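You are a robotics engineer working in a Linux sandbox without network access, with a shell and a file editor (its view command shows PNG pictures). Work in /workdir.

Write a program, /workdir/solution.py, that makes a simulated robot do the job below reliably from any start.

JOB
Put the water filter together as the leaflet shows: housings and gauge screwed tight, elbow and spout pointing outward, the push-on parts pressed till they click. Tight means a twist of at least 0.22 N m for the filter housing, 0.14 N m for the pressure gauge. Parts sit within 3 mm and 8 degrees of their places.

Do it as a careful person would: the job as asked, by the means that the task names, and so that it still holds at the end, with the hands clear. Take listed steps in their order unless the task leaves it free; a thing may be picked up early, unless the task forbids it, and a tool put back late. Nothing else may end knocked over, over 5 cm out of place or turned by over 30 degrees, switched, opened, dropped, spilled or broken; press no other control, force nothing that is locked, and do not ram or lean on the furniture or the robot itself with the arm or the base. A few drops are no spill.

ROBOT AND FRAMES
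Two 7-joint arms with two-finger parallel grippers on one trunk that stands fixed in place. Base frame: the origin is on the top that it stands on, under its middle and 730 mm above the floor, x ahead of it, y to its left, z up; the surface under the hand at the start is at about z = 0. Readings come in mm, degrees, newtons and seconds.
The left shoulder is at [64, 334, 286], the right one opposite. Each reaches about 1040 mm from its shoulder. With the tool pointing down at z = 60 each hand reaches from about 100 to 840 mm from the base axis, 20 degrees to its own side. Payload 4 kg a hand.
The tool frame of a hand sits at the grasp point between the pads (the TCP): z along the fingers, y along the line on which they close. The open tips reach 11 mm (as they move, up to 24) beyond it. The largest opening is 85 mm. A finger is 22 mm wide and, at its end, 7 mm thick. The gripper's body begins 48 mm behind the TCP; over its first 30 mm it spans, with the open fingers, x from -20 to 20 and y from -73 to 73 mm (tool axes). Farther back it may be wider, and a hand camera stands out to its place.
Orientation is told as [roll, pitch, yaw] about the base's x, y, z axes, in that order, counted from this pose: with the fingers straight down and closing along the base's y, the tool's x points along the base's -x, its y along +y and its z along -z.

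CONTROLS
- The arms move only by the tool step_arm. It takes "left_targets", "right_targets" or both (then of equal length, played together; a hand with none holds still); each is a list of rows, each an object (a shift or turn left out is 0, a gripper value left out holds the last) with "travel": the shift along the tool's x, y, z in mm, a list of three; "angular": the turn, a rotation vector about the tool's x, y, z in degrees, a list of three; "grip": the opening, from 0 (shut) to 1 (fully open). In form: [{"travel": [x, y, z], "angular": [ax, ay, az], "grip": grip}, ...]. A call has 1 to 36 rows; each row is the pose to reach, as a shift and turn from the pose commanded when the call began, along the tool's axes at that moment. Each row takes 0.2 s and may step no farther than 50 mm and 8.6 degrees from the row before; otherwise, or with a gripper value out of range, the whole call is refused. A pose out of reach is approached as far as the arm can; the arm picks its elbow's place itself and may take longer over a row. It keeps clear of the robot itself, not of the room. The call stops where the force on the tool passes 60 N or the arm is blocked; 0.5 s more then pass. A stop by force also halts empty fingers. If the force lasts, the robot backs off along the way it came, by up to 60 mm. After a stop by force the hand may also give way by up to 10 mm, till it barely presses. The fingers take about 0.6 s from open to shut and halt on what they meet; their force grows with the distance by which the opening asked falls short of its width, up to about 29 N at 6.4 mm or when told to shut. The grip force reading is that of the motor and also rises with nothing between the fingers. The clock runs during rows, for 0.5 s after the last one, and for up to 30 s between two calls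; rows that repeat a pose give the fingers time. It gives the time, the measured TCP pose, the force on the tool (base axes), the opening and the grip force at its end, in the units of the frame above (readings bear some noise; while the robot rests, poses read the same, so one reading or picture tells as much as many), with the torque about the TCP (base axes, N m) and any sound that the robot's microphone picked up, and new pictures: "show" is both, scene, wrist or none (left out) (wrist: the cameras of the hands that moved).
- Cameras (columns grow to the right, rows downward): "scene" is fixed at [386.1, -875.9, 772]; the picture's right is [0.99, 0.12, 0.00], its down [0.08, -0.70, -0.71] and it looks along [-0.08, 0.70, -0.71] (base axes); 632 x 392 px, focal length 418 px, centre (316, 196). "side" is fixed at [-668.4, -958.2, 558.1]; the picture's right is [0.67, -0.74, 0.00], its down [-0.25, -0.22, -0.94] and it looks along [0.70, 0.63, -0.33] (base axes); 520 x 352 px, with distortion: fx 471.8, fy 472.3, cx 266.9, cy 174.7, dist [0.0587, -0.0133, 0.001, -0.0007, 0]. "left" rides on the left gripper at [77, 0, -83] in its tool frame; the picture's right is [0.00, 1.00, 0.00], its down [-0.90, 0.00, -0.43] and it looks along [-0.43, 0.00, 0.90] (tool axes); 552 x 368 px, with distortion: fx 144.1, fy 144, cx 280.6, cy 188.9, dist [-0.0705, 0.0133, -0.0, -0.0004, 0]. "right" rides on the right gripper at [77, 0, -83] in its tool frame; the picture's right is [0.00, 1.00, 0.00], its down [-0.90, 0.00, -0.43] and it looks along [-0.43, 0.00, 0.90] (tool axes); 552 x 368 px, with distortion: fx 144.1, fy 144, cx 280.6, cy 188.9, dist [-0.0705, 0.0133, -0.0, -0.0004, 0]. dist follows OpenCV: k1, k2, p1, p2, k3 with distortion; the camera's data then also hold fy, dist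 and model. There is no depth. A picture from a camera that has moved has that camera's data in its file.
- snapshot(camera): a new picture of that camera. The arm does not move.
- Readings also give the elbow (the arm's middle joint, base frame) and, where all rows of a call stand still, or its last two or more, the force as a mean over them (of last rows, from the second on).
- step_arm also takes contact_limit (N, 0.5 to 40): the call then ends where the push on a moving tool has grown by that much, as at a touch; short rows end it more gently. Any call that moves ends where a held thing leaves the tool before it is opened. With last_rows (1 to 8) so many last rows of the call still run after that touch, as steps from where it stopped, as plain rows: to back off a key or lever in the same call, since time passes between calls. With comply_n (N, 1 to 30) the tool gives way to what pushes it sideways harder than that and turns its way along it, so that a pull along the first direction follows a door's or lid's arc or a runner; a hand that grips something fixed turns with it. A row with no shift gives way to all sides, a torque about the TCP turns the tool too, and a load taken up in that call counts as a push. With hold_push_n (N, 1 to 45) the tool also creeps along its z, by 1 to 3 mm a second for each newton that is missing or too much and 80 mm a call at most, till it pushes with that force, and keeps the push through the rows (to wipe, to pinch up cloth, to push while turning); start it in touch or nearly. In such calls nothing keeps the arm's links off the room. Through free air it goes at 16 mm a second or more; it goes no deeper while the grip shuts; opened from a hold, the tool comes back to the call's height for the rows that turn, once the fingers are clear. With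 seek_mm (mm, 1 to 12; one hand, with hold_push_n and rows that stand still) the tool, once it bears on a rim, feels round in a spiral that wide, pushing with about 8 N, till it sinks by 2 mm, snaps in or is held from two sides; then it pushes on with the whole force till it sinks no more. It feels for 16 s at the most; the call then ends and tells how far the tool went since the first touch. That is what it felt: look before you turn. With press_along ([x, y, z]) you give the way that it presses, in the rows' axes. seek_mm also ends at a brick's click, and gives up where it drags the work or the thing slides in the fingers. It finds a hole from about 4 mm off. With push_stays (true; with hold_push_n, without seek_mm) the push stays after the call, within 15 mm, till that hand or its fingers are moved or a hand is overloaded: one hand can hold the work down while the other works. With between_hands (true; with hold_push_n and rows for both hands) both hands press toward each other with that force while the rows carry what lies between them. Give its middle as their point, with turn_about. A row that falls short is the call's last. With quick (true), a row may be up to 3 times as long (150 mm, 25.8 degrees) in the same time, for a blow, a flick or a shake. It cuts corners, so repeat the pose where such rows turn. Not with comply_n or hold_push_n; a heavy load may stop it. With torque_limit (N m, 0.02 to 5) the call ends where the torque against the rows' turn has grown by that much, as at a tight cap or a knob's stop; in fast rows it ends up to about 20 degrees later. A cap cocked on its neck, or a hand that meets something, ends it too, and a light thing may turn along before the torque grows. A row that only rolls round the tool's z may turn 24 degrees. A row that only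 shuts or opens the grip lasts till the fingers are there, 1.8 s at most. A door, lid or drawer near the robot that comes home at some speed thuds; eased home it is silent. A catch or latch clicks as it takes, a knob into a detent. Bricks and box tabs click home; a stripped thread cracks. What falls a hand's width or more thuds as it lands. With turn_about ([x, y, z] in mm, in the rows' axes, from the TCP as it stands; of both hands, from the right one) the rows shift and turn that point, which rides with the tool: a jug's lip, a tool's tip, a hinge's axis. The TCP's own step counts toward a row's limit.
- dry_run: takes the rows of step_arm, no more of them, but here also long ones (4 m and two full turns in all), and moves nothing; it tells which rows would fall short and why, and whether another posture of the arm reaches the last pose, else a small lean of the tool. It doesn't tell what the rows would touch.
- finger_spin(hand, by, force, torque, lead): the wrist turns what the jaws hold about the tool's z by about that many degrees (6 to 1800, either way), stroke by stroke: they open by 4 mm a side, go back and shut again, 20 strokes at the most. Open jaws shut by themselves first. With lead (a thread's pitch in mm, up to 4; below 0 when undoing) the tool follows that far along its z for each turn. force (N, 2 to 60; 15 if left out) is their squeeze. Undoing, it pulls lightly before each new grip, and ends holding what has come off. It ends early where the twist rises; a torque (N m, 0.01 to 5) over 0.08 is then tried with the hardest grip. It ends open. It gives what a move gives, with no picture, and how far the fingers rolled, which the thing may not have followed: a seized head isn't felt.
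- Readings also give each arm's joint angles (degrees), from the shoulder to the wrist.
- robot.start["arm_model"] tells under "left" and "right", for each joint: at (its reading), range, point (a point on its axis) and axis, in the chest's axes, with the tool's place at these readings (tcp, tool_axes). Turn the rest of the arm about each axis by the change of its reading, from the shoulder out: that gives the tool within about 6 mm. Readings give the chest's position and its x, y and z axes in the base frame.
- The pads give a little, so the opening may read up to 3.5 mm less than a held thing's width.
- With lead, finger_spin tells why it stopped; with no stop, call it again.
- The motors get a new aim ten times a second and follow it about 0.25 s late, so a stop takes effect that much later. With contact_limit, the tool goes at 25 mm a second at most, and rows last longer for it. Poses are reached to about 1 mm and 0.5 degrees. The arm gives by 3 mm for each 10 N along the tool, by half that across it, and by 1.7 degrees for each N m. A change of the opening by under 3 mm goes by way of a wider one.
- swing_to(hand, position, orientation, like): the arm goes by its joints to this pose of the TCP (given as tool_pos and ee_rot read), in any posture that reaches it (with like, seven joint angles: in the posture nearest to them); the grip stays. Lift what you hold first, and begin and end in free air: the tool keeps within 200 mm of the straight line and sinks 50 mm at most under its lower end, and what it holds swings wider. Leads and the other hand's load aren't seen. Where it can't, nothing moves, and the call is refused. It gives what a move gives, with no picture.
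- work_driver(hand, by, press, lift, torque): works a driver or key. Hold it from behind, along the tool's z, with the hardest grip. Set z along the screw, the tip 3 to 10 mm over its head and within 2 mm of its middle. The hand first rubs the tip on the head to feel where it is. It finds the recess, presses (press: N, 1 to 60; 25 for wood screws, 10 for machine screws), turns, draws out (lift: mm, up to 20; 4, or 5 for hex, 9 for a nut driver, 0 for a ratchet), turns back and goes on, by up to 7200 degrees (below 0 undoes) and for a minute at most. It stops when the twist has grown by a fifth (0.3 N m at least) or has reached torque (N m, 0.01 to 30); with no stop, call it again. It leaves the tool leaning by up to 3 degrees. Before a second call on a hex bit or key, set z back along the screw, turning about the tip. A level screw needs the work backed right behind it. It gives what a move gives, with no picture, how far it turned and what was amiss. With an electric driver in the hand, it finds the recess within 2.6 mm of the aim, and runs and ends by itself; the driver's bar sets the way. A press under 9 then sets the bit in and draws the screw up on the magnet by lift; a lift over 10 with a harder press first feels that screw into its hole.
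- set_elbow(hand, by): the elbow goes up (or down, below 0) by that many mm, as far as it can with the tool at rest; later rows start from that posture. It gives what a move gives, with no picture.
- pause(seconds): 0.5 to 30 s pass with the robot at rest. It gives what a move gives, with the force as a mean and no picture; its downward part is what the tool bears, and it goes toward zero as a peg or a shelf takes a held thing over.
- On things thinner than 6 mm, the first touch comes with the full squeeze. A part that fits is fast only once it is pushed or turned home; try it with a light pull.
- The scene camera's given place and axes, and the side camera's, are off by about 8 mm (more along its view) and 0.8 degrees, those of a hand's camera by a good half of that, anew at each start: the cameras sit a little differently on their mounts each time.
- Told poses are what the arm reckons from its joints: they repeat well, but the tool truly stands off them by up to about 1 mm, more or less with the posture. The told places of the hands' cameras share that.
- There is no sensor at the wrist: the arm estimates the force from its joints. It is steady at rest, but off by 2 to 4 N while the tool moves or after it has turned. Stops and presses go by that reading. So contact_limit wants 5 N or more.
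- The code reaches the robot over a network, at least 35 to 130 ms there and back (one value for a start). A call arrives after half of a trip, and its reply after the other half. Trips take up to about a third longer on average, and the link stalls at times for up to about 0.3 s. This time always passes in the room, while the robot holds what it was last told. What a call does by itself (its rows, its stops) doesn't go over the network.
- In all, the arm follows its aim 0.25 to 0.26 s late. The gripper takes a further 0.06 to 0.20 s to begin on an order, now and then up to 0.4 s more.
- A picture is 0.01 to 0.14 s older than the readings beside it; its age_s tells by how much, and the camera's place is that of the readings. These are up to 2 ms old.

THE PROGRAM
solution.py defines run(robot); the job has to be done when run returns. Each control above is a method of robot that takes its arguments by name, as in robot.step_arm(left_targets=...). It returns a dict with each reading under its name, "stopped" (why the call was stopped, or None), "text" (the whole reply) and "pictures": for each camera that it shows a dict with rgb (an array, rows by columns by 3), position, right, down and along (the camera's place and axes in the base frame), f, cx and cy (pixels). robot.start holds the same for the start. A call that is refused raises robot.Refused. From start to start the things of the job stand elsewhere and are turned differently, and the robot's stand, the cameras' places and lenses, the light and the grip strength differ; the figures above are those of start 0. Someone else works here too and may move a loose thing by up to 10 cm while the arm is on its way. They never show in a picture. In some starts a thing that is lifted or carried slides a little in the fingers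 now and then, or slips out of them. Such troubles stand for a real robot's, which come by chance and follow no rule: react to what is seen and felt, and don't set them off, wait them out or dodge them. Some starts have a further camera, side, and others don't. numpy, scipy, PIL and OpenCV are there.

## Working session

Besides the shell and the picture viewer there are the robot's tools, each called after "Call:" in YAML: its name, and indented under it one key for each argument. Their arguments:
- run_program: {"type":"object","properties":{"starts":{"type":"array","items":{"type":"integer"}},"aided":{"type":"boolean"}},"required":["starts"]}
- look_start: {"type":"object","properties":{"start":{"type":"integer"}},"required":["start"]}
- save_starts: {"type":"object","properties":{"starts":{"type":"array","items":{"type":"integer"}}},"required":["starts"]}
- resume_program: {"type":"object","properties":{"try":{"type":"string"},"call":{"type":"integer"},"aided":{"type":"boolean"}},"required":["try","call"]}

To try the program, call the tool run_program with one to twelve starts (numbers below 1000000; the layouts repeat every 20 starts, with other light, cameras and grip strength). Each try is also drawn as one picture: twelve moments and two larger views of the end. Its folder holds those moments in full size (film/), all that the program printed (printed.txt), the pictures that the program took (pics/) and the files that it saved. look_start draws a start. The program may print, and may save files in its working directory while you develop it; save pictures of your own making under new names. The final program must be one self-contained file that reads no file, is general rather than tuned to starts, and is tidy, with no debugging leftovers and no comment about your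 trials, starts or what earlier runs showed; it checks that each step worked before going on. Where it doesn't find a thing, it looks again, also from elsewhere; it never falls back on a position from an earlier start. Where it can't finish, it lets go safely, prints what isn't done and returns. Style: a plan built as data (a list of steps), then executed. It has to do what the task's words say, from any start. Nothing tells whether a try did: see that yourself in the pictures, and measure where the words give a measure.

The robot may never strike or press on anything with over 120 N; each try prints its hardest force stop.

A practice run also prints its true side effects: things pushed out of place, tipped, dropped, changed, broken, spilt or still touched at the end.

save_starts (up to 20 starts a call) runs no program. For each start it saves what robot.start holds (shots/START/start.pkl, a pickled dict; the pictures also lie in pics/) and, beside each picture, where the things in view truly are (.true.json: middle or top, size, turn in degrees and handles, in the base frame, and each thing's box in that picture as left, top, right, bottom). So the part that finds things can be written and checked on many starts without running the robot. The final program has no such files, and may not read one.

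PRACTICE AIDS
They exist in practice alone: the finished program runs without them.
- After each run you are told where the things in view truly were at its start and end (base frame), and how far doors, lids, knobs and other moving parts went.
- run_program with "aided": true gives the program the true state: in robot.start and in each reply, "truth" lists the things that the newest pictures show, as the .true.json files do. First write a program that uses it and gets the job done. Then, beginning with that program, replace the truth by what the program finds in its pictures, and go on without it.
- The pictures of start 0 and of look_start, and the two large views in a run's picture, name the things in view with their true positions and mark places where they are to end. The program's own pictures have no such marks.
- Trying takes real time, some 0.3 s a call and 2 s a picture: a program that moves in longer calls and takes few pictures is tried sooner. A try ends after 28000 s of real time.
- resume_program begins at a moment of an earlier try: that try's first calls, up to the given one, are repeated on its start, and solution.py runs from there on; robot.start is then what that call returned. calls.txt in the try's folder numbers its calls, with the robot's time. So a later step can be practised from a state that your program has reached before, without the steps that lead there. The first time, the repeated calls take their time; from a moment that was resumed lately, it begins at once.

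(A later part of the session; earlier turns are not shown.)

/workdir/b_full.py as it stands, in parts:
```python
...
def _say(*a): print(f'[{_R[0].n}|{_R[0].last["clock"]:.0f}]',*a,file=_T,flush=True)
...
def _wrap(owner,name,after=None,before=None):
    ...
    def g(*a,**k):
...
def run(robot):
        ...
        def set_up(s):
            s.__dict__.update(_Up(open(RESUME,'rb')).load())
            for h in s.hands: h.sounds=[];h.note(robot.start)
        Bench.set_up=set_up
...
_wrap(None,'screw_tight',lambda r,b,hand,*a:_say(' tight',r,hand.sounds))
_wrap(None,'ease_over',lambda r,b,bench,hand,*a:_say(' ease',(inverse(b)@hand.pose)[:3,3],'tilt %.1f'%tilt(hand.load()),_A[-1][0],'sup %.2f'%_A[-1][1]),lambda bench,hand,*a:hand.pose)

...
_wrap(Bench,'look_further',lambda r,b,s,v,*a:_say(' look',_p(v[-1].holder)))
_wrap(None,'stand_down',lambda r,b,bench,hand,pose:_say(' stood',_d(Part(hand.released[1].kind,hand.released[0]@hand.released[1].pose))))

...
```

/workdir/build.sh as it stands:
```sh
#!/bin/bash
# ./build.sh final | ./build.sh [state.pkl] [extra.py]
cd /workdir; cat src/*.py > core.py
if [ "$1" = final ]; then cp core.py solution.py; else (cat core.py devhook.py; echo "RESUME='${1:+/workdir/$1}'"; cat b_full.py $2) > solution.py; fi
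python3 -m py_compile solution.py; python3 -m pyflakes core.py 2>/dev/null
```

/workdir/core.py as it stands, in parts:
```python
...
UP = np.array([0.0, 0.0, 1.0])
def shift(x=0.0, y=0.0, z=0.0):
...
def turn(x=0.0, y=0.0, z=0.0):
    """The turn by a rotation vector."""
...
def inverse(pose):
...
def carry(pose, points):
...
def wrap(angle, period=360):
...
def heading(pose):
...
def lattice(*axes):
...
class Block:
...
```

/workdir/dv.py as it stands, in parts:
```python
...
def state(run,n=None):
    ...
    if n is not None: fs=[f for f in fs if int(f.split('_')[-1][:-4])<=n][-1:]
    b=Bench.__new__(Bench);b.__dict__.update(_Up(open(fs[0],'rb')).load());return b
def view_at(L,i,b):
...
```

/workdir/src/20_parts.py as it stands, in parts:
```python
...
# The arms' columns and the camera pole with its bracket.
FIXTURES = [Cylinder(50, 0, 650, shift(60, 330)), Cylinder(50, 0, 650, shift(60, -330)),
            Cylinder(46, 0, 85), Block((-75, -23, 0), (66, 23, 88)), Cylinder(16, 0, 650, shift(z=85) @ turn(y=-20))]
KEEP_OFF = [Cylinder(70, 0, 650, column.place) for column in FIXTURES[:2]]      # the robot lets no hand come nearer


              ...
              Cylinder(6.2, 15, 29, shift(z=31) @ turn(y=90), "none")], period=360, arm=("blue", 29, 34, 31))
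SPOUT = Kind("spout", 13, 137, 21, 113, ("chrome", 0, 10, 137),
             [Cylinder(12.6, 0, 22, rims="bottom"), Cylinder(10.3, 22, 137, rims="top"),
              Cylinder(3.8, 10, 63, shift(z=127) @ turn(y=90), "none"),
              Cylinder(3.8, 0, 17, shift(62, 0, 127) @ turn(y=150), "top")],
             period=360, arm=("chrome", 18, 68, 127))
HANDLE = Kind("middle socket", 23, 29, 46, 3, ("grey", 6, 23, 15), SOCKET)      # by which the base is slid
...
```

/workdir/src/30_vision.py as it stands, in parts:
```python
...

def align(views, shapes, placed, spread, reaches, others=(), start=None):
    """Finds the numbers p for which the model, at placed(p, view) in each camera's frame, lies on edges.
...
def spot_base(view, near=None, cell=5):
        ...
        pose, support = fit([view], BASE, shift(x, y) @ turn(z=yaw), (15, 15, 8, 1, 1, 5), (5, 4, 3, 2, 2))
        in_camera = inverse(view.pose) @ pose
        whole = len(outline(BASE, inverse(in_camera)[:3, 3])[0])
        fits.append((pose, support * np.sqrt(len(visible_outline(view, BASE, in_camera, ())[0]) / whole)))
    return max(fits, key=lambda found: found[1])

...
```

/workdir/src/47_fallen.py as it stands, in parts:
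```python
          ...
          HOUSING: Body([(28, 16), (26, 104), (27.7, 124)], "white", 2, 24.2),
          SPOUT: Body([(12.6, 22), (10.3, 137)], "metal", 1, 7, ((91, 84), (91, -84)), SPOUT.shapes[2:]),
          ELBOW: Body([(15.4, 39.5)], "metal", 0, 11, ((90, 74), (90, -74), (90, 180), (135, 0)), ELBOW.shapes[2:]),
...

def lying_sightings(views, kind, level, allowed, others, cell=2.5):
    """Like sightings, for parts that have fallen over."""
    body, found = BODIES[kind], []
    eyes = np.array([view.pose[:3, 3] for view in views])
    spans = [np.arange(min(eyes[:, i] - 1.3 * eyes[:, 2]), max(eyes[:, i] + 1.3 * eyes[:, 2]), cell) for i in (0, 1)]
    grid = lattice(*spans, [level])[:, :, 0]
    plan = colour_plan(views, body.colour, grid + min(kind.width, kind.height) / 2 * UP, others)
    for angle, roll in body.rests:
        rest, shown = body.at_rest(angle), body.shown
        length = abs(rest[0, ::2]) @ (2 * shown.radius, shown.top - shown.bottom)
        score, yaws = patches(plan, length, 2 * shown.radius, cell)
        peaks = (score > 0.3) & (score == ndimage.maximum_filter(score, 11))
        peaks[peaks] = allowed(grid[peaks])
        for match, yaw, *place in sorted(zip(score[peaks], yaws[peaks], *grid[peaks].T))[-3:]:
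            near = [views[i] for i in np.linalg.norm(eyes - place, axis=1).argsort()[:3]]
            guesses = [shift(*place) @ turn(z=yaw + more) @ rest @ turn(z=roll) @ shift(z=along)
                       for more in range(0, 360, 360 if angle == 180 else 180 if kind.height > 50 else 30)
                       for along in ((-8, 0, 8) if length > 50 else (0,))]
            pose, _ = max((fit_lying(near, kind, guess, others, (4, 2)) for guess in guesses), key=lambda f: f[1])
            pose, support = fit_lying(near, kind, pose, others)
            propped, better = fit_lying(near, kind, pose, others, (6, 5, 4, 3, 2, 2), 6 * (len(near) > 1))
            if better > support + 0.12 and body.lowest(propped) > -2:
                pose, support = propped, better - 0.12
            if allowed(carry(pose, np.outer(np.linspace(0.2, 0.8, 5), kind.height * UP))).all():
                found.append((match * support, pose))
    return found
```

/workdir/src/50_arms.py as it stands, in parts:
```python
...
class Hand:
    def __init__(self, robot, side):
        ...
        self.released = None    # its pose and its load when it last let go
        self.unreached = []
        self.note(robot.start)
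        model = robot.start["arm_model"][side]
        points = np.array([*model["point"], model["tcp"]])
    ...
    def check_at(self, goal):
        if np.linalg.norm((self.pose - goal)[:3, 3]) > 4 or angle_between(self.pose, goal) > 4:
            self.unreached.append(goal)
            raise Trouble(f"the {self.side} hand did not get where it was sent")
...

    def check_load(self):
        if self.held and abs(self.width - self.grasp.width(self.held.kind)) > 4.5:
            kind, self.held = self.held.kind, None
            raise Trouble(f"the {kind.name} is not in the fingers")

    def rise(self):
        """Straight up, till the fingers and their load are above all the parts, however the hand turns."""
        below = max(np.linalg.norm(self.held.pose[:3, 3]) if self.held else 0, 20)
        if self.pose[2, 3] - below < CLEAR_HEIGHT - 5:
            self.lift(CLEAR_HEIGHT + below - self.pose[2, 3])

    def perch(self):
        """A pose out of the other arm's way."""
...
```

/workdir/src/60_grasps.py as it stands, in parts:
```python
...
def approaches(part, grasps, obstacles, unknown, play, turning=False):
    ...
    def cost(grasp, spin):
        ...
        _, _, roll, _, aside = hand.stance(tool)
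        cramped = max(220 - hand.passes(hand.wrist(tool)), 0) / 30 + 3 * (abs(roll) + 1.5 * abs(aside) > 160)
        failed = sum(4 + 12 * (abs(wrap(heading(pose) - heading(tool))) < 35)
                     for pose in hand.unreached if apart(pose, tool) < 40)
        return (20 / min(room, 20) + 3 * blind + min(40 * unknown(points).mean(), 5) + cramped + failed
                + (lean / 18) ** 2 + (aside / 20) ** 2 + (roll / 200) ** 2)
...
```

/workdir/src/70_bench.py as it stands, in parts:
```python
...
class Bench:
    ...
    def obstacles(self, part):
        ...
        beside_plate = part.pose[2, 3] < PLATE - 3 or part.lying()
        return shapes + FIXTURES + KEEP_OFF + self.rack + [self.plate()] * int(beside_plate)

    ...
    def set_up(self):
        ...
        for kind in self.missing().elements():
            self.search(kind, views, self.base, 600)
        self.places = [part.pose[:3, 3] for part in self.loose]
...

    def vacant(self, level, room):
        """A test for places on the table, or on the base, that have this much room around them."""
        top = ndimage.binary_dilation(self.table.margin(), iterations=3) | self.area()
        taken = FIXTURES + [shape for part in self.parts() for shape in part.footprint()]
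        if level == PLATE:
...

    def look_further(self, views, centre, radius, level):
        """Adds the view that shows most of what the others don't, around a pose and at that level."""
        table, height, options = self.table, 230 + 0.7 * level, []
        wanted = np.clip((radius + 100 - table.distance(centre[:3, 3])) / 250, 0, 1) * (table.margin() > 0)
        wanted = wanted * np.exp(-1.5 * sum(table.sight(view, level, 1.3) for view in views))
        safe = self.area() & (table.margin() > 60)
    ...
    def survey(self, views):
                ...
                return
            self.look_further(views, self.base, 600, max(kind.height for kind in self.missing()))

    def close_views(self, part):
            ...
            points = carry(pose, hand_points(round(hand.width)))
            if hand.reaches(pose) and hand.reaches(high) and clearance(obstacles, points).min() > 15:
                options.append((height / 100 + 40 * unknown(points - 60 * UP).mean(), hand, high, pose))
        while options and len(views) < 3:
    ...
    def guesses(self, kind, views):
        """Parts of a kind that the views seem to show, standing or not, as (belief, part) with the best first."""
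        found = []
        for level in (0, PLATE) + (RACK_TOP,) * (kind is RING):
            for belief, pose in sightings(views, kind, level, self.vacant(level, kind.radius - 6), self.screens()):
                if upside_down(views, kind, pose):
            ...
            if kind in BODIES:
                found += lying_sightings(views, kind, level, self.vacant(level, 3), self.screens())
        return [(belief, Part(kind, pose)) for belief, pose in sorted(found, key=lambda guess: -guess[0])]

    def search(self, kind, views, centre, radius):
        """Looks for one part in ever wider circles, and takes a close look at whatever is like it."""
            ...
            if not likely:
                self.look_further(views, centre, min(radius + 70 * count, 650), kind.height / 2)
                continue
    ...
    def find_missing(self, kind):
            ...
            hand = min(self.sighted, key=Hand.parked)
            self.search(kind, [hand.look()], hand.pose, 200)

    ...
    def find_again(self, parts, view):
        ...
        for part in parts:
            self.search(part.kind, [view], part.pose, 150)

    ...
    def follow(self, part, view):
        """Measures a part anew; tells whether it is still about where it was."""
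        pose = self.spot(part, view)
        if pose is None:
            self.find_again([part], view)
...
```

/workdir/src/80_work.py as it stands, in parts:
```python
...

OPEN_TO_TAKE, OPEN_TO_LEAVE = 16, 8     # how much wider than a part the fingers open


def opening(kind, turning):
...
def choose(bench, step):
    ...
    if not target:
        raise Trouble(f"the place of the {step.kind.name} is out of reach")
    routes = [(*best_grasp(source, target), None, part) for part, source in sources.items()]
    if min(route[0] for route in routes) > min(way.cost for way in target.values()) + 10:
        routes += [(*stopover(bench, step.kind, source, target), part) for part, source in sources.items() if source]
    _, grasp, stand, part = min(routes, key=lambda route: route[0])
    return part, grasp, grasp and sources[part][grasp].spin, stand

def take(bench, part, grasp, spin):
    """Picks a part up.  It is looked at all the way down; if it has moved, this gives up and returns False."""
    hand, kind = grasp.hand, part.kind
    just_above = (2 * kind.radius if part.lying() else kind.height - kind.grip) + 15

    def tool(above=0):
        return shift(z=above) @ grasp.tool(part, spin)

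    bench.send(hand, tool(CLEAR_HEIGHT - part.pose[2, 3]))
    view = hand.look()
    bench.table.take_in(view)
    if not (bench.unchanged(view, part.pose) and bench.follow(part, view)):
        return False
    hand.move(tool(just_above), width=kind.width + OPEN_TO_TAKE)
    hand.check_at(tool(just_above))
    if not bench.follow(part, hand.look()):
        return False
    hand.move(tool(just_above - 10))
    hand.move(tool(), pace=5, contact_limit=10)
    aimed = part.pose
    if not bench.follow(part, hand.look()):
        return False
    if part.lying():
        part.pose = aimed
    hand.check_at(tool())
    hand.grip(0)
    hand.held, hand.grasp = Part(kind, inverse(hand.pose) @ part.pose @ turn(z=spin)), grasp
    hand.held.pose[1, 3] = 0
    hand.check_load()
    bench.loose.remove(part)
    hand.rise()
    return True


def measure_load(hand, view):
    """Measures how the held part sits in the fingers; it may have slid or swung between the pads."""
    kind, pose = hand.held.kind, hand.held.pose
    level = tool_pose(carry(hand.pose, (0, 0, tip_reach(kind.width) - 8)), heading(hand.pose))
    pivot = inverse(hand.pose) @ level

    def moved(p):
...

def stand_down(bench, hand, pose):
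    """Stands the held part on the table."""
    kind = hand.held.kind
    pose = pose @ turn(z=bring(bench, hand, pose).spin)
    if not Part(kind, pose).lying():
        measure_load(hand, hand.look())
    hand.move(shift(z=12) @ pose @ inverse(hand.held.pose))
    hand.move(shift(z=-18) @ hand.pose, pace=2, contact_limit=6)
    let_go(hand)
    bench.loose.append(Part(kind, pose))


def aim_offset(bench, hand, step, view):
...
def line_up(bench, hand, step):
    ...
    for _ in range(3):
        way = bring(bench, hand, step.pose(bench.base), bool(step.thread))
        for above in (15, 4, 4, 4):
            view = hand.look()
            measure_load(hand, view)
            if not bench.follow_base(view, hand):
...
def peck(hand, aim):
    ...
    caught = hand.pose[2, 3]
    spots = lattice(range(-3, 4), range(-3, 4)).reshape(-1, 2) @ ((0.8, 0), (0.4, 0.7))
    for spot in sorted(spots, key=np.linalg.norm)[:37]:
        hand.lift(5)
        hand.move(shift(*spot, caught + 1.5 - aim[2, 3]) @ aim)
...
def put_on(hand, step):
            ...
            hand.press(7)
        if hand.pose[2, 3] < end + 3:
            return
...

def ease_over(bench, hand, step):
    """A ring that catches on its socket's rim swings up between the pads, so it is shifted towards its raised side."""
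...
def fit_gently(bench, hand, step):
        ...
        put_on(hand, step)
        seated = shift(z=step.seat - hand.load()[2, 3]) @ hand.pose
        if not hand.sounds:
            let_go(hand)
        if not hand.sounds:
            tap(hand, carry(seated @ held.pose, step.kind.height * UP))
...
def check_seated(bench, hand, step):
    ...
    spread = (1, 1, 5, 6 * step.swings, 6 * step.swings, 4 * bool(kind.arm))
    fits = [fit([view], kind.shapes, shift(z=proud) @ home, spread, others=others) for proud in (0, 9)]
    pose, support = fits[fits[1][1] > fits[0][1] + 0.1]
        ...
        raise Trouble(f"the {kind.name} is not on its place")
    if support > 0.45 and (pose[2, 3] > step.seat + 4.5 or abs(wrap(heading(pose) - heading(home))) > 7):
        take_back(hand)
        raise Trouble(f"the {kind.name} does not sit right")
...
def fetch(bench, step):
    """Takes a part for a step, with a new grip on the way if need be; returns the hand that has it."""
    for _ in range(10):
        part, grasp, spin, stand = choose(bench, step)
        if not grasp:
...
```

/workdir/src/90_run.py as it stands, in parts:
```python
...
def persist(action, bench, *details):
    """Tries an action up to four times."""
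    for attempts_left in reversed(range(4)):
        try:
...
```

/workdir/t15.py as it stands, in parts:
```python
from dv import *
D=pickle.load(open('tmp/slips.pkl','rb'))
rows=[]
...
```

```bash
cd /workdir && cat > e.py <<'E'
from ed import *
# parts
sub('20_parts.py','''FIXTURES = [Cylinder(50, 0, 650, shift(60, 330)), Cylinder(50, 0, 650, shift(60, -330)),
            Cylinder(46, 0, 85), Block((-75, -23, 0), (66, 23, 88)), Cylinder(16, 0, 650, shift(z=85) @ turn(y=-20))]
KEEP_OFF = [Cylinder(70, 0, 650, column.place) for column in FIXTURES[:2]]      # the robot lets no hand come nearer
''','''COLUMNS = [Cylinder(50, 0, 650, shift(60, 330)), Cylinder(50, 0, 650, shift(60, -330))]
FIXTURES = [*COLUMNS, Cylinder(46, 0, 85), Block((-75, -27, 0), (72, 27, 90)),
            Cylinder(16, 0, 650, shift(z=85) @ turn(y=-20))]
''')
sub('20_parts.py','''SPOUT = Kind("spout", 13, 137, 21, 113, ("chrome", 0, 10, 137),
             [Cylinder(12.6, 0, 22, rims="bottom"), Cylinder(10.3, 22, 137, rims="top"),
              Cylinder(3.8, 10, 63, shift(z=127) @ turn(y=90), "none"),
              Cylinder(3.8, 0, 17, shift(62, 0, 127) @ turn(y=150), "top")],
             period=360, arm=("chrome", 18, 68, 127))''','''SPOUT = Kind("spout", 13, 139, 21, 114, ("chrome", 0, 10, 139),
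             [Cylinder(12.6, 0, 21, rims="bottom"), Cylinder(10.3, 21, 139.4, rims="top"),
              Cylinder(3.8, 10, 64, shift(z=131) @ turn(y=90), "none"),
              Cylinder(3.8, 0, 17, shift(63, 0, 131) @ turn(y=150), "top")],
             period=360, arm=("chrome", 18, 68, 131))''')
sub('47_fallen.py','Body([(12.6, 22), (10.3, 137)]','Body([(12.6, 21), (10.3, 139.4)]')
fn('47_fallen.py','lying_sightings','''
def lying_sightings(views, kind, level, allowed, others, cell=2.5):
    """Like sightings, for parts that have fallen over."""
    def merit(fitted):
        return fitted[1] + 0.3 * arm_match(near, kind, fitted[0])

    body, found = BODIES[kind], []
    eyes = np.array([view.pose[:3, 3] for view in views])
    spans = [np.arange(min(eyes[:, i] - 1.3 * eyes[:, 2]), max(eyes[:, i] + 1.3 * eyes[:, 2]), cell) for i in (0, 1)]
    grid = lattice(*spans, [level])[:, :, 0]
    plan = colour_plan(views, body.colour, grid + min(kind.width, kind.height) / 2 * UP, others)
    for angle, roll in body.rests:
        rest, shown = body.at_rest(angle), body.shown
        length = abs(rest[0, ::2]) @ (2 * shown.radius, shown.top - shown.bottom)
        score, yaws = patches(plan, length, 2 * shown.radius, cell)
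        peaks = (score > 0.3) & (score == ndimage.maximum_filter(score, 25 if length > 50 else 11))
        peaks[peaks] = allowed(grid[peaks])
        for match, yaw, *place in sorted(zip(score[peaks], yaws[peaks], *grid[peaks].T))[-4:]:
            near = [views[i] for i in np.linalg.norm(eyes - place, axis=1).argsort()[:3]]
            guesses = [shift(*place) @ turn(z=yaw + more) @ rest @ turn(z=roll) @ shift(z=along)
                       for more in range(0, 360, 360 if angle == 180 else 180 if kind.height > 50 else 30)
                       for along in (range(-12, 13, 6) if length > 50 else (0,))]
            pose, _ = max((fit_lying(near, kind, guess, others, (4, 2)) for guess in guesses), key=merit)
            flat = fit_lying(near, kind, pose, others)
            propped, support = fit_lying(near, kind, flat[0], others, (6, 5, 4, 3, 2, 2), 6 * (len(near) > 1))
            best = max(flat, (propped, support - 0.15), key=merit) if body.lowest(propped) > -2 else flat
            if allowed(carry(best[0], np.outer(np.linspace(0.2, 0.8, 5), kind.height * UP))).all():
                found.append((match * merit(best), best[0]))
    return found
''')
# arms
sub('50_arms.py','''        self.unreached = []
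        self.note(robot.start)
''','''        self.in_vain = []       # poses that it could not reach or work from
        self.note(robot.start)
        self.last_held = self.pose
''')
sub('50_arms.py','self.unreached.append(goal)','self.in_vain.append(goal)')
fn('50_arms.py','check_load','''
    def check_load(self):
        if self.held and self.width < 3:
            kind, self.held = self.held.kind, None
            self.lift(2, width=85)
            raise Trouble(f"the {kind.name} is not in the fingers")
        if self.held:
            self.last_held = self.pose

    def holds_well(self):
        return abs(self.width - self.grasp.width(self.held.kind)) < 4.5
''')
# grasps
sub('60_grasps.py','''        cramped = max(220 - hand.passes(hand.wrist(tool)), 0) / 30 + 3 * (abs(roll) + 1.5 * abs(aside) > 160)
''','''        cramped = (max(220 - hand.passes(hand.wrist(tool)), 0) / 30 + max(22 - clearance(COLUMNS, points).min(), 0)
                   + 3 * (abs(roll) + 1.5 * abs(aside) > 160))
''')
sub('60_grasps.py','hand.unreached','hand.in_vain')
sub('60_grasps.py','3 * blind','5 * blind')
# bench
sub('70_bench.py','FIXTURES + KEEP_OFF + self.rack','FIXTURES + self.rack')
sub('70_bench.py','self.search(kind, views, self.base, 600)','self.search(kind, views, [self.base], 600)')
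sub('70_bench.py','self.look_further(views, self.base, 600,','self.look_further(views, [self.base], 600,')
sub('70_bench.py','''    def look_further(self, views, centre, radius, level):
        """Adds the view that shows most of what the others don't, around a pose and at that level."""
        table, height, options = self.table, 230 + 0.7 * level, []
        wanted = np.clip((radius + 100 - table.distance(centre[:3, 3])) / 250, 0, 1) * (table.margin() > 0)
''','''    def look_further(self, views, centres, radius, level):
        """Adds the view that shows most of what the others don't, around some poses and at that level."""
        table, height, options = self.table, 230 + 0.7 * level, []
        away = np.min([table.distance(centre[:3, 3]) for centre in centres], 0)
        wanted = np.clip((radius + 100 - away) / 250, 0, 1) * (table.margin() > 0)
''')
sub('70_bench.py','''            if hand.reaches(pose) and hand.reaches(high) and clearance(obstacles, points).min() > 15:
''','''            room = min(clearance(obstacles, points).min(), clearance(COLUMNS, points).min() - 20)
            if hand.reaches(pose) and hand.reaches(high) and room > 15:
''')
sub('70_bench.py','''        found = []
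        for level in (0, PLATE) + (RACK_TOP,) * (kind is RING):
''','''        found, pale = [], (kind.flank or kind.face[0]) in ("white", "cream", "grey", "chrome")
        for level in [0] + [PLATE] * (not pale) + [RACK_TOP] * (kind is RING):
''')
sub('70_bench.py','lying_sightings(views, kind, level, self.vacant(level, 3), self.screens())','lying_sightings(views, kind, level, self.vacant(level, 3, 1), self.screens())')
sub('70_bench.py','''    def vacant(self, level, room):
        """A test for places on the table, or on the base, that have this much room around them."""
        top = ndimage.binary_dilation(self.table.margin(), iterations=3) | self.area()
''','''    def vacant(self, level, room, fringe=3):
        """A test for places on the base, or on the table and a fringe of cells, that have this much room."""
        top = ndimage.binary_dilation(self.table.margin(), iterations=fringe) | self.area()
''')
sub('70_bench.py','def search(self, kind, views, centre, radius):','def search(self, kind, views, centres, radius):')
sub('70_bench.py','self.look_further(views, centre, min(','self.look_further(views, centres, min(')
sub('70_bench.py','self.search(kind, [hand.look()], hand.pose, 200)','self.search(kind, [hand.look()], np.linspace(hand.last_held, hand.pose, 5), 200)')
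sub('70_bench.py','self.search(part.kind, [view], part.pose, 150)','self.search(part.kind, [view], [part.pose], 150)')
sub('70_bench.py','''        """Measures a part anew; tells whether it is still about where it was."""
        pose = self.spot(part, view)
''','''        """Measures a part anew, if the view can show it; tells whether it is still about where it was."""
        if share_in_sight(view, part.kind.shapes, part.pose, self.screens(part)) < 0.3:
            return True
        pose = self.spot(part, view)
''')
sub('30_vision.py','''def align(views,''','''def share_in_sight(view, shapes, pose, others=()):
    in_camera = inverse(view.pose) @ pose
    whole = len(outline(shapes, inverse(in_camera)[:3, 3])[0])
    return len(visible_outline(view, shapes, in_camera, others)[0]) / max(whole, 1)


def align(views,''')
sub('30_vision.py','''        in_camera = inverse(view.pose) @ pose
        whole = len(outline(BASE, inverse(in_camera)[:3, 3])[0])
        fits.append((pose, support * np.sqrt(len(visible_outline(view, BASE, in_camera, ())[0]) / whole)))
''','''        fits.append((pose, support * np.sqrt(share_in_sight(view, BASE, pose))))
''')
# work
sub('80_work.py','''        raise Trouble(f"the place of the {step.kind.name} is out of reach")
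''','''        raise Trouble(f"the place of the {step.kind.name} is out of reach")
    if step.frail:
        lean = max(min(abs(grasp.lean) for grasp in target), 8)
        target = {grasp: way for grasp, way in target.items() if abs(grasp.lean) <= lean}
''')
fn('80_work.py','take','''
def take(bench, part, grasp, spin):
    """Picks a part up.  It is looked at all the way down; if it has moved, this gives up and returns False."""
    hand, kind = grasp.hand, part.kind
    just_above = (2 * kind.radius if part.lying() else kind.height - kind.grip) + 15

    def tool(above=0):
        return shift(z=above) @ grasp.tool(part, spin)

    def still_there(view):
        if bench.follow(part, view):
            return True
        hand.in_vain += [tool()] * (part not in bench.loose)
        return False

    bench.send(hand, tool(CLEAR_HEIGHT - part.pose[2, 3]))
    overview = hand.look()
    bench.table.take_in(overview)
    if not (bench.unchanged(overview, part.pose) and still_there(overview)):
        return False
    hand.move(tool(just_above), width=kind.width + OPEN_TO_TAKE)
    hand.check_at(tool(just_above))
    if not still_there(hand.look()):
        return False
    hand.move(tool(just_above - 10))
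    hand.move(tool(), pace=5, contact_limit=10)
    aimed = part.pose
    if not still_there(hand.look()):
        return False
    if part.lying():
        part.pose = aimed
    hand.check_at(tool())
    hand.grip(0)
    hand.held, hand.grasp = Part(kind, inverse(hand.pose) @ part.pose @ turn(z=spin)), grasp
    hand.held.pose[1, 3] = 0
    hand.last_held = hand.pose
    bench.loose.remove(part)
    if not hand.holds_well():
        hand.held = None
        hand.in_vain.append(tool())
        hand.grip(kind.width + OPEN_TO_TAKE)
    hand.rise()
    return bool(hand.held)
''')
fn('80_work.py','stand_down','''
def stand_down(bench, hand, pose):
    """Puts the held part on the table.  One that is laid on its side may roll, and has to be looked for."""
    part = Part(hand.held.kind, pose @ turn(z=bring(bench, hand, pose).spin))
    if not part.lying():
        measure_load(hand, hand.look())
    hand.move(shift(z=12) @ part.pose @ inverse(hand.held.pose))
    hand.lift(-18, pace=2, contact_limit=6)
    let_go(hand)
    if not part.lying():
        bench.loose.append(part)
''')
sub('80_work.py','''        way = bring(bench, hand, step.pose(bench.base), bool(step.thread))
''','''        way = bring(bench, hand, step.pose(bench.base), bool(step.thread))
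        if not hand.holds_well():
            break
''')
sub('80_work.py','''    spots = lattice(range(-3, 4), range(-3, 4)).reshape(-1, 2) @ ((0.8, 0), (0.4, 0.7))
    for spot in sorted(spots, key=np.linalg.norm)[:37]:
''','''    for spot in SPOTS:
''')
sub('80_work.py','''# how much wider than a part the fingers open
''','''# how much wider than a part the fingers open
SPOTS = sorted(lattice(range(-3, 4), range(-3, 4)).reshape(-1, 2) @ ((0.8, 0), (0.4, 0.7)), key=np.linalg.norm)[:37]
''')
sub('80_work.py','if hand.pose[2, 3] < end + 3:','if hand.pose[2, 3] < end + 3 + (step.mouth - rest) / 25:')
fn('80_work.py','ease_over','''
def ease_over(hand, step):
    """A ring that is pressed on its socket's rim swings up between the pads, so it is tried lightly till it is past.

    Its far side is hidden from the camera and is given more room.
    """
    aim, gap = hand.pose @ shift(-0.8), hand.load()[2, 3] - step.mouth
    for spot in SPOTS[:19]:
        hand.move(shift(*spot, 2.5 - gap) @ aim)
        hand.move(shift(*spot, -4 - gap) @ aim, pace=1, contact_limit=5)
        if hand.load()[2, 3] < step.mouth - 2.8:
            return
        hand.lift(7)
    raise Trouble(f"the {step.kind.name} does not go on")
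''')
sub('80_work.py','ease_over(bench, hand, step)','ease_over(hand, step)')
sub('80_work.py','''        seated = shift(z=step.seat - hand.load()[2, 3]) @ hand.pose
''','''        seated = shift(z=step.seat - hand.load()[2, 3]) @ hand.pose
        if hand.sounds[-2:] == ["pop", "snap"]:
            hand.sounds.clear()
''')
sub('80_work.py','''    if support > 0.45 and (pose[2, 3] > step.seat + 4.5 or abs(wrap(heading(pose) - heading(home))) > 7):
''','''    proud, askew = pose[2, 3] - step.seat, abs(wrap(heading(pose) - heading(home)))
    if support > 0.45 and (proud > (1.8 if step.swings else 4.5) or askew > 7):
''')
sub('80_work.py','shift(z=proud) @ home, spread, others=others) for proud in (0, 9)]','shift(z=rise) @ home, spread, others=others) for rise in (0, 9)]')
sub('80_work.py','''    for _ in range(10):
        part, grasp, spin, stand = choose''','''    for _ in range(12):
        part, grasp, spin, stand = choose''')
sub('90_run.py','''    """Tries an action up to four times."""
    for attempts_left in reversed(range(4)):''','''    """Tries an action up to six times."""
    for attempts_left in reversed(range(6)):''')
s=open('b_full.py').read()
s=s.replace("for h in s.hands: h.sounds=[];h.note(robot.start)","for h in s.hands: h.sounds=[];h.note(robot.start);h.__dict__.setdefault('in_vain',[]);h.__dict__.setdefault('last_held',h.pose)")
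import re
s=re.sub(r"_wrap\(None,'ease_over'.*\n","_wrap(None,'ease_over',lambda r,b,hand,*a:_say(' ease',(_R[0].n-b+1)//3,'z %.1f'%hand.load()[2,3]),lambda *a:_R[0].n)\n",s)
open('b_full.py','w').write(s)
s=open('dv.py').read()
s=s.replace("b.__dict__.update(_Up(open(fs[0],'rb')).load());return b","b.__dict__.update(_Up(open(fs[0],'rb')).load());[h.__dict__.setdefault('in_vain',[]) for h in b.hands];return b")
open('dv.py','w').write(s)
E
python3 e.py && ./build.sh && python3 t15.py && cat > t.py <<'E'
from dv import *
for run,n,k in (('030_start72',797,13),('030_start44',459,12),('030_start50',980,17),('030_start48',1137,17)):
    b=state(run,n);r=choose(b,PLAN[k]);print(run,r[0].middle(),r[1] and (r[1].hand.side,r[1].lean),r[2],None if r[3] is None else r[3][:2,3])
    if k==13: print({(g.hand.side,g.lean):(round(w.cost),w.spin) for g,w in b.approaches(r[0],16).items()},heading(r[0].pose))
E
python3 t.py
```

```text
rings 32 mean [-0.12 -0.15  0.24  0.04 -6.17 -0.48 -0.5 ] sd [0.46 0.36 0.54 0.32 1.45 0.69 0.7 ] corr -0.38899041287552744 -0.5928370970859066 0.4822532965307107 -0.051177113861169694
rest 136 mean [ -0.1   -0.05   0.24  -0.05 -33.12   0.15  -0.04] sd [ 0.48  0.41  0.56  0.47 39.34  0.75  0.6 ] corr -0.4831694440380698 -0.3765110307126125 0.20478887035977272 0.27202536161015084
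[[ -0.7   0.1   0.5  -0.5  -4.7   0.    0.5  31.6]
 [ -0.5  -0.   -0.3  -0.1  -7.4  -1.9   0.7  18.6]
 [ -0.   -0.4  -0.2   0.1  -4.8  -0.5  -0.7  24.1]
 [ -0.5   0.1   1.    0.1  -5.7  -0.4  -0.6 -33.9]
 [ -0.4  -0.4   0.9  -0.1  -5.   -0.4   0.2 -27.2]
 [  0.1  -0.1  -0.2  -0.1  -5.4  -0.8  -0.4  -3.9]
 [  0.5  -0.5   0.4   0.3  -5.    0.6  -0.8  -6.2]
 [  0.   -0.1   0.5   0.3  -5.   -1.3   0.3  -5.9]
 [ -0.1  -0.8  -0.4   0.3  -6.1  -1.5   0.  -12.5]
 [ -0.1  -0.   -0.4  -0.4  -7.   -0.8  -0.2  13.7]
 [ -0.2  -0.2   0.1   0.4  -8.7  -0.5  -0.9 -13.2]
 [ -0.2  -0.8   0.1  -0.2  -7.5  -0.7  -1.4   6.4]
 [ -0.6   0.1   1.8  -0.6  -4.    0.3  -2.    9.7]
 [  0.3  -0.1   0.3   0.4  -7.    0.1  -0.8  16.8]
 [  0.4  -0.4  -0.2   0.5  -5.    0.8   0.3  -6.4]
 [ -0.7   0.4   0.4  -0.4  -6.8  -0.6   0.4  38.1]
 [  0.2  -0.9  -0.4   0.2  -6.7  -0.3  -0.4 -12.2]
 [ -0.8  -0.3   0.6   0.1  -5.9  -1.4  -0.2   5.9]
 [ -0.3  -0.4   1.    0.4  -5.1  -0.5  -1.7   7.7]
 [ -0.7   0.4   0.4  -0.5 -10.1  -0.3  -0.9   7.3]
 [  0.1   0.2   0.8  -0.   -4.5   0.5  -0.2 -32.3]
 [  0.6  -0.1  -0.5   0.1  -4.9  -0.4   0.1 -24.7]
 [  0.3   0.5  -0.1   0.1  -7.5  -0.1  -0.5  -1.5]
 [  0.2   0.2   0.1  -0.3  -4.4  -0.5  -1.   28.3]
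 [  0.1  -0.6  -0.9   0.4  -8.7  -1.1  -1.2  51.7]
 [  0.7   0.    0.3  -0.1  -5.    0.7  -0.3 -26.1]
 [ -0.9  -0.6   0.6   0.4  -6.2  -0.5  -0.   -5.4]
 [  0.2  -0.5   0.6   0.6  -5.5   0.3   0.5  -8.7]
 [ -0.3   0.2  -0.   -0.2  -7.4  -1.8  -1.1  10.1]
 [ -1.2  -0.3   0.4   0.1  -7.9  -1.5  -0.7   3.6]
 [  0.4   0.    0.7   0.3  -5.2  -0.4  -1.8  24.4]
 [ -0.1   0.2  -0.3  -0.5  -7.3  -0.4  -1.1  27.6]]
```

```bash
cd /workdir && sed -i 's#; python3 -m pyflakes core.py 2>/dev/null##' build.sh && ./build.sh && python3 t15.py; cat > t.py <<'E'
from dv import *
for run,n,k in (('030_start72',797,13),('030_start44',459,12),('030_start50',980,17),('030_start48',1137,17)):
    b=state(run,n);r=choose(b,PLAN[k]);print(run,r[0].middle(),r[1] and (r[1].hand.side,r[1].lean),r[2],None if r[3] is None else r[3][:2,3])
    if k==13: print({(g.hand.side,g.lean):(round(w.cost),w.spin) for g,w in b.approaches(r[0],16).items()},heading(r[0].pose))
E
python3 t.py
```

```text
(322, 490) [899] [('0.26', 321, 634, 12, 91), ('0.25', 307, 494, 12, 91), ('0.25', 275, 634, 12, 91), ('0.24', 307, 494, 12, 91)] 5s
(322, 490) [899, 913] [('0.30', 328, 487, 12, 91), ('0.28', 328, 487, 12, 91), ('0.15', 451, 635, 12, 91), ('0.14', 416, 247, 70, 0)] 7s
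(322, 490) [881, 883, 885, 899] [('0.27', 301, 634, 12, 91), ('0.26', 270, 634, 12, 91), ('0.25', 307, 494, 12, 91), ('0.22', 328, 487, 12, 91)] 8s
(114, 591) [1324] [('0.32', 122, 590, 12, 91), ('0.29', 122, 590, 12, 91), ('0.09', 258, 458, 12, 91), ('0.09', 258, 518, 12, 91)] 3s
(114, 591) [1340, 1344] [('0.25', 116, 591, 12, 91), ('0.25', 116, 591, 12, 91), ('0.05', 76, 535, 70, 0)] 2s
(114, 591) [1260, 1274, 1332] [('0.27', 118, 591, 12, 91), ('0.21', 112, 589, 12, 91), ('0.13', 294, 356, 12, 91), ('0.12', 296, 334, 12, 91)] 8s
(258, -167) [728] [('0.36', 258, -166, 14, 180), ('0.31', 260, -161, 18, 40), ('0.31', 251, -171, 18, 90)] 2s
(258, -167) [728, 735] [('0.38', 258, -166, 14, 180), ('0.29', 258, -167, 18, 40), ('0.22', 251, -172, 18, 90)] 3s
(258, -167) [735, 775, 763] [('0.48', 259, -166, 14, 180), ('0.34', 252, -166, 18, 40), ('0.19', 251, -163, 18, 90), ('0.17', 261, -173, 18, 90)] 4s
030_start72 [ 34.06 244.17  16.  ] ('right', 22) -180 [370.  70.]
{('right', 15): (20, np.int64(-180)), ('right', 22): (8, np.int64(-180)), ('right', 30): (13, np.int64(-180))} 46.880918767708614
030_start44 [109.    -7.32   4.  ] ('right', 4) 0 None
030_start50 [ 207.91 -413.99    9.  ] ('right', 15) -20 [350. 130.]
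030_start48 [ 144.8  -363.32    9.  ] ('right', 30) -20 [460. -10.]
```

```bash
cd /workdir && cat > t.py <<'E'
from dv import *
import core
D=pickle.load(open('tmp/slips.pkl','rb'))
rows=[]
for d,s in ((D[0],[899,913]),(D[0],[899]),(D[1],[1340,1344])):
    wake(d);b=state(d['run'],d['n']);V=[v for v in d['views'] if v.i in s]
    F=sorted(lying_sightings(V,SPOUT,0,b.vacant(0,3,1),b.screens()),key=lambda f:-f[0])
    row=[]
    for f,p in F[:2]:
        print('%.2f'%f,Part(SPOUT,p).middle(),fit_lying(V,SPOUT,p,(),(2,))[1],arm_match(V,SPOUT,p));row.append(over(V[-1],BODIES[SPOUT].shapes,p,Part(SPOUT,p).middle(),230,300))
    grid=lattice(*[c+np.arange(-150,150,2.5) for c in d['c']],[10.5])[:,:,0]
    plan=colour_plan(V,'metal',grid,b.screens());sc,_=patches(plan,118,20.6,2.5);print(sc.max())
    row+=[cv2.resize(np.dstack([np.clip(x,0,1)*255]*3).astype(np.uint8),(300,300)) for x in (plan,sc)]
    rows.append(row)
save(rows)
E
python3 t.py
```

```text
0.30 [328.1  486.6   11.96] 0.41814678796700805 0.0
0.28 [328.06 486.62  11.86] 0.38647039293386704 0.0
0.7259663580903113
0.26 [321.08 634.36  11.96] 0.5023180315861487 0.0
0.25 [307.48 494.02  11.65] 0.4017205409362279 0.0
0.6357180874617019
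0.25 [116.11 590.95  11.86] 0.3242138185071566 0.0
0.25 [116.21 590.93  11.86] 0.32210348947608275 0.0
0.7974252281220974
```

View /workdir/tmp/a.png

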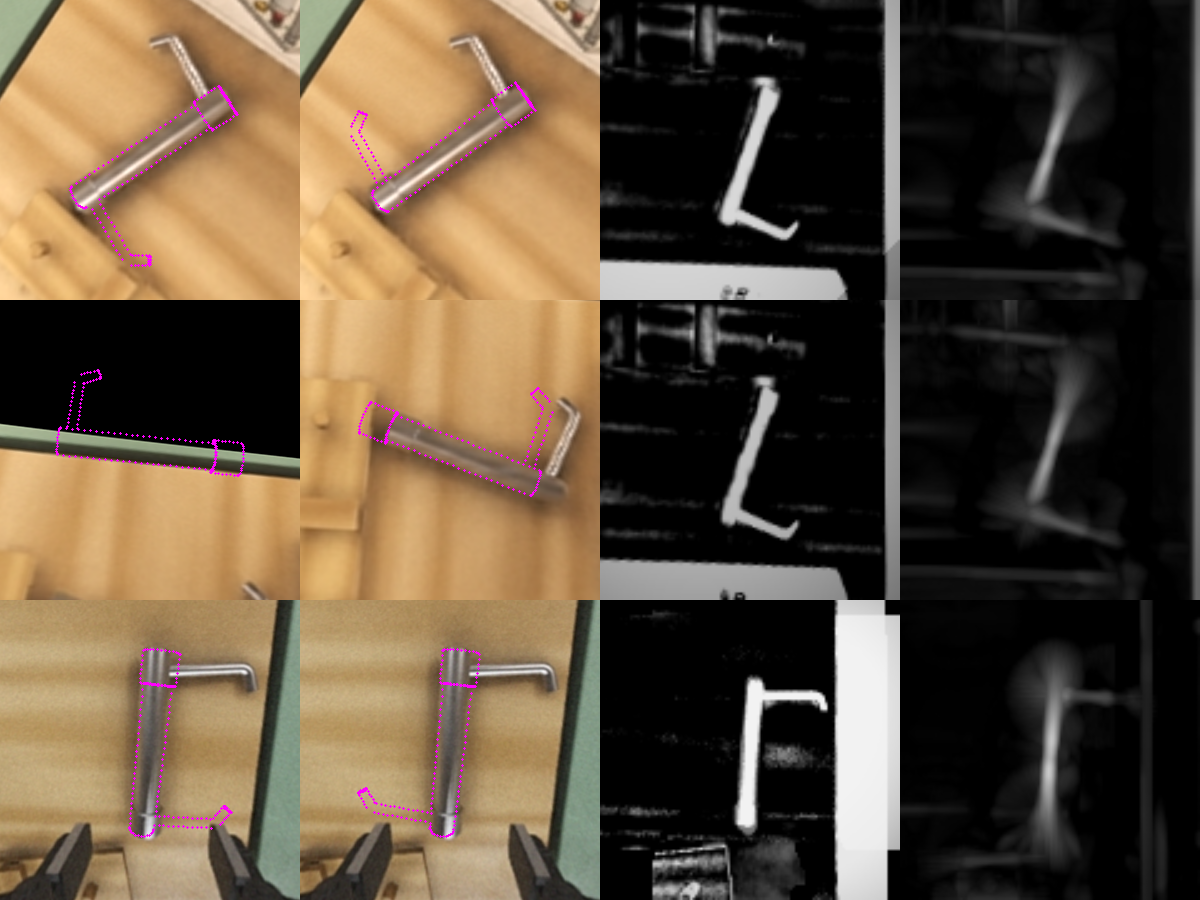

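```bash
cd /workdir && cat > e.py <<'E'
from ed import *
sub('47_fallen.py','range(-12, 13, 6)','range(-24, 25, 6)')
sub('70_bench.py','ndimage.binary_dilation(self.table.margin(), iterations=fringe) | self.area()','ndimage.maximum_filter(self.table.margin() > 0, 1 + 2 * fringe) | self.area()')
sub('70_bench.py','self.vacant(level, 3, 1)','self.vacant(level, 3, 0)')
E
python3 e.py; ./build.sh; python3 t15.py; python3 t3.py $(seq 0 2 40) > tmp/o1.txt 2>&1 & python3 t3.py $(seq 1 2 40) > tmp/o2.txt 2>&1; wait; cat tmp/o1.txt tmp/o2.txt | sort -n | grep '^[0-9]' | cut -c1-170
```

```text
(322, 490) [899] [('0.50', 327, 487, 11, 91), ('0.29', 327, 487, 11, 91), ('0.26', 321, 634, 12, 91), ('0.25', 275, 634, 12, 91)] 5s
(322, 490) [899, 913] [('0.57', 327, 487, 11, 91), ('0.37', 328, 487, 11, 91), ('0.17', 480, 635, 12, 91), ('0.14', 416, 247, 70, 0)] 9s
(322, 490) [881, 883, 885, 899] [('0.44', 327, 487, 11, 91), ('0.26', 329, 634, 12, 91), ('0.26', 270, 634, 12, 91), ('0.24', 327, 487, 11, 91)] 9s
(114, 591) [1324] [('0.69', 114, 591, 11, 91), ('0.40', 114, 591, 11, 91), ('0.10', 258, 525, 11, 91), ('0.10', 258, 525, 11, 91)] 4s
(114, 591) [1340, 1344] [('0.40', 116, 590, 11, 91), ('0.39', 115, 591, 11, 91), ('0.05', 76, 535, 70, 0)] 2s
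(114, 591) [1260, 1274, 1332] [('0.34', 113, 588, 11, 91), ('0.27', 113, 591, 11, 91), ('0.13', 292, 368, 12, 91), ('0.13', 295, 346, 11, 91)] 9s
(258, -167) [728] [('0.36', 258, -166, 14, 180), ('0.31', 260, -161, 18, 40), ('0.31', 251, -171, 18, 90)] 2s
(258, -167) [728, 735] [('0.38', 258, -166, 14, 180), ('0.29', 258, -167, 18, 40), ('0.22', 251, -172, 18, 90)] 2s
(258, -167) [735, 775, 763] [('0.48', 259, -166, 14, 180), ('0.34', 252, -166, 18, 40), ('0.19', 251, -163, 18, 90), ('0.17', 261, -173, 18, 90)] 3s
0 cartridge 90 [('0.53', 384, 93, 18, 90), ('0.09', 390, 85, 49, 0)] None 10s
1 housing 0 [('0.52', 331, 431, 62, 0), ('0.11', 369, 96, 28, 90)]  3s
2 spout None [('0.33', 212, 588, 11, 91), ('0.21', 222, 603, 70, 0)] ('l', 130, 0, (422, 102, 85)) 25s
3 elbow 135 [('0.38', 591, 37, 25, 135), ('0.37', 592, 34, 15, 90)] ('r', -135, 0, (486, 135, 85)) 22s
4 gauge None [('0.80', 383, 148, 14, 0), ('0.35', 599, 30, 18, 40)]  6s
5 valve None [('0.58', 139, 661, 16, 0), ('0.41', 136, 661, 8, 90)]  5s
6 cap 0 [('0.77', 286, -41, 8, 0), ('0.49', 291, -41, 14, 50)]  3s
7 screen 180 [('0.67', 463, 137, 12, 0), ('0.28', 462, 144, 7, 90)]  2s
8 knob None [('0.79', 110, 78, 9, 0), ('0.53', 109, 78, 14, 90)]  3s
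9 marker None [('0.77', 273, -179, 7, 0), ('0.35', 275, -178, 17, 90)]  3s
10 valve None [('0.61', 517, 199, 16, 0), ('0.49', 522, 205, 8, 90)]  4s
11 screen 90 [('0.27', 403, -107, 12, 0), ('0.26', 408, -87, 12, 0)]  3s
12 knob None [('0.74', 515, 148, 9, 180), ('0.40', 517, 147, 14, 90)] ('l', -135, -40, (227, -211, 85)) 18s
13 elbow 90 [('0.30', 154, 30, 20, 0), ('0.16', -11, 351, 15, 90)]  12s
14 cap 0 [('0.84', 391, 59, 8, 0), ('0.41', 385, 54, 14, 50)]  4s
15 cartridge 90 [('0.50', 242, 291, 18, 90), ('0.00', 354, 68, 49, 0)] None 13s
16 housing 90 [('0.18', 399, -38, 28, 90), ('0.16', 544, 359, 28, 90)] ('l', 60, -190, (450, 180, 0)) 70s
17 gauge None [('0.47', 316, 395, 18, 40), ('0.44', 325, 403, 14, 0)] ('l', 15, -160, None) 17s
18 screen 90 [('0.67', 107, 45, 7, 90), ('0.38', 28, -57, 7, 90)] ('r', 130, -180, (177, 288, 85)) 14s
19 knob None [('0.47', 358, 15, 9, 0), ('0.44', 354, 14, 14, 90)]  3s
20 marker None [('0.77', 327, -148, 7, 0), ('0.33', 328, -150, 17, 90)]  3s
21 cap 180 [('0.81', 469, -15, 8, 0), ('0.58', 579, 70, 8, 180)]  3s
22 cartridge 90 [('0.64', 369, 14, 18, 90), ('0.07', 354, 10, 49, 0)] None 11s
23 housing 0 [('0.62', 57, -116, 28, 90), ('0.56', 57, -113, 28, 90)] ('l', -65, -330, (250, -210, 0)) 31s
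24 valve None [('0.57', 219, 614, 8, 90), ('0.37', 220, 606, 16, 0)] ('l', -55, 0, (270, -180, 0)) 10s
25 knob None [('0.78', 165, 55, 9, 180), ('0.46', 165, 55, 14, 90)] None 8s
26 marker None [('0.65', 468, -54, 7, 180), ('0.29', 466, -50, 17, 90)] ('r', -135, -70, (50, 223, 85)) 18s
27 elbow 90 [('0.48', 271, 423, 15, 90), ('0.34', 271, 422, 15, 90)] None 11s
28 cap 180 [('0.66', 267, -227, 8, 180), ('0.49', 268, -225, 14, 50)] ('r', -135, -30, (50, 216, 85)) 17s
29 cartridge 0 [('0.29', 447, 342, 49, 0), ('0.11', 575, 322, 49, 0)]  4s
30 housing 90 [('0.55', 459, 308, 28, 90), ('0.38', 462, 307, 28, 90)] ('l', 46, -160, (510, 150, 0)) 32s
31 cap 0 [('0.81', 438, 548, 8, 0), ('0.43', 441, 547, 14, 50)]  4s
32 gauge None [('0.52', 477, 18, 18, 90), ('0.24', 480, 15, 14, 180)] ('l', -78, -20, (281, -171, 85)) 26s
33 valve None [('0.58', 291, -90, 8, 90), ('0.40', 287, -87, 16, 0)] ('l', -55, 0, (300, -190, 0)) 12s
34 screen 90 [('0.67', 334, -160, 7, 90), ('0.48', 287, -89, 7, 90)] ('r', -55, 0, (500, 90, 0)) 23s
35 knob None []  3s
36 marker None [('0.58', 473, 533, 7, 180), ('0.25', 477, 525, 17, 90)] ('l', -135, -100, (306, -183, 85)) 7s
37 elbow 90 [('0.58', 185, -29, 15, 90), ('0.45', 186, -29, 15, 90)] None 11s
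38 cap 0 [('0.63', 304, -235, 8, 180), ('0.36', 302, -233, 14, 50)] ('r', -135, -20, (479, -27, 85)) 13s
39 cartridge 90 [('0.73', 299, 53, 18, 90), ('0.00', 132, -230, 49, 0)] None 9s
40 housing 90 [('0.62', 95, 128, 28, 90), ('0.47', 96, 124, 28, 90)] ('r', -78, -10, (440, 130, 0)) 21s
```

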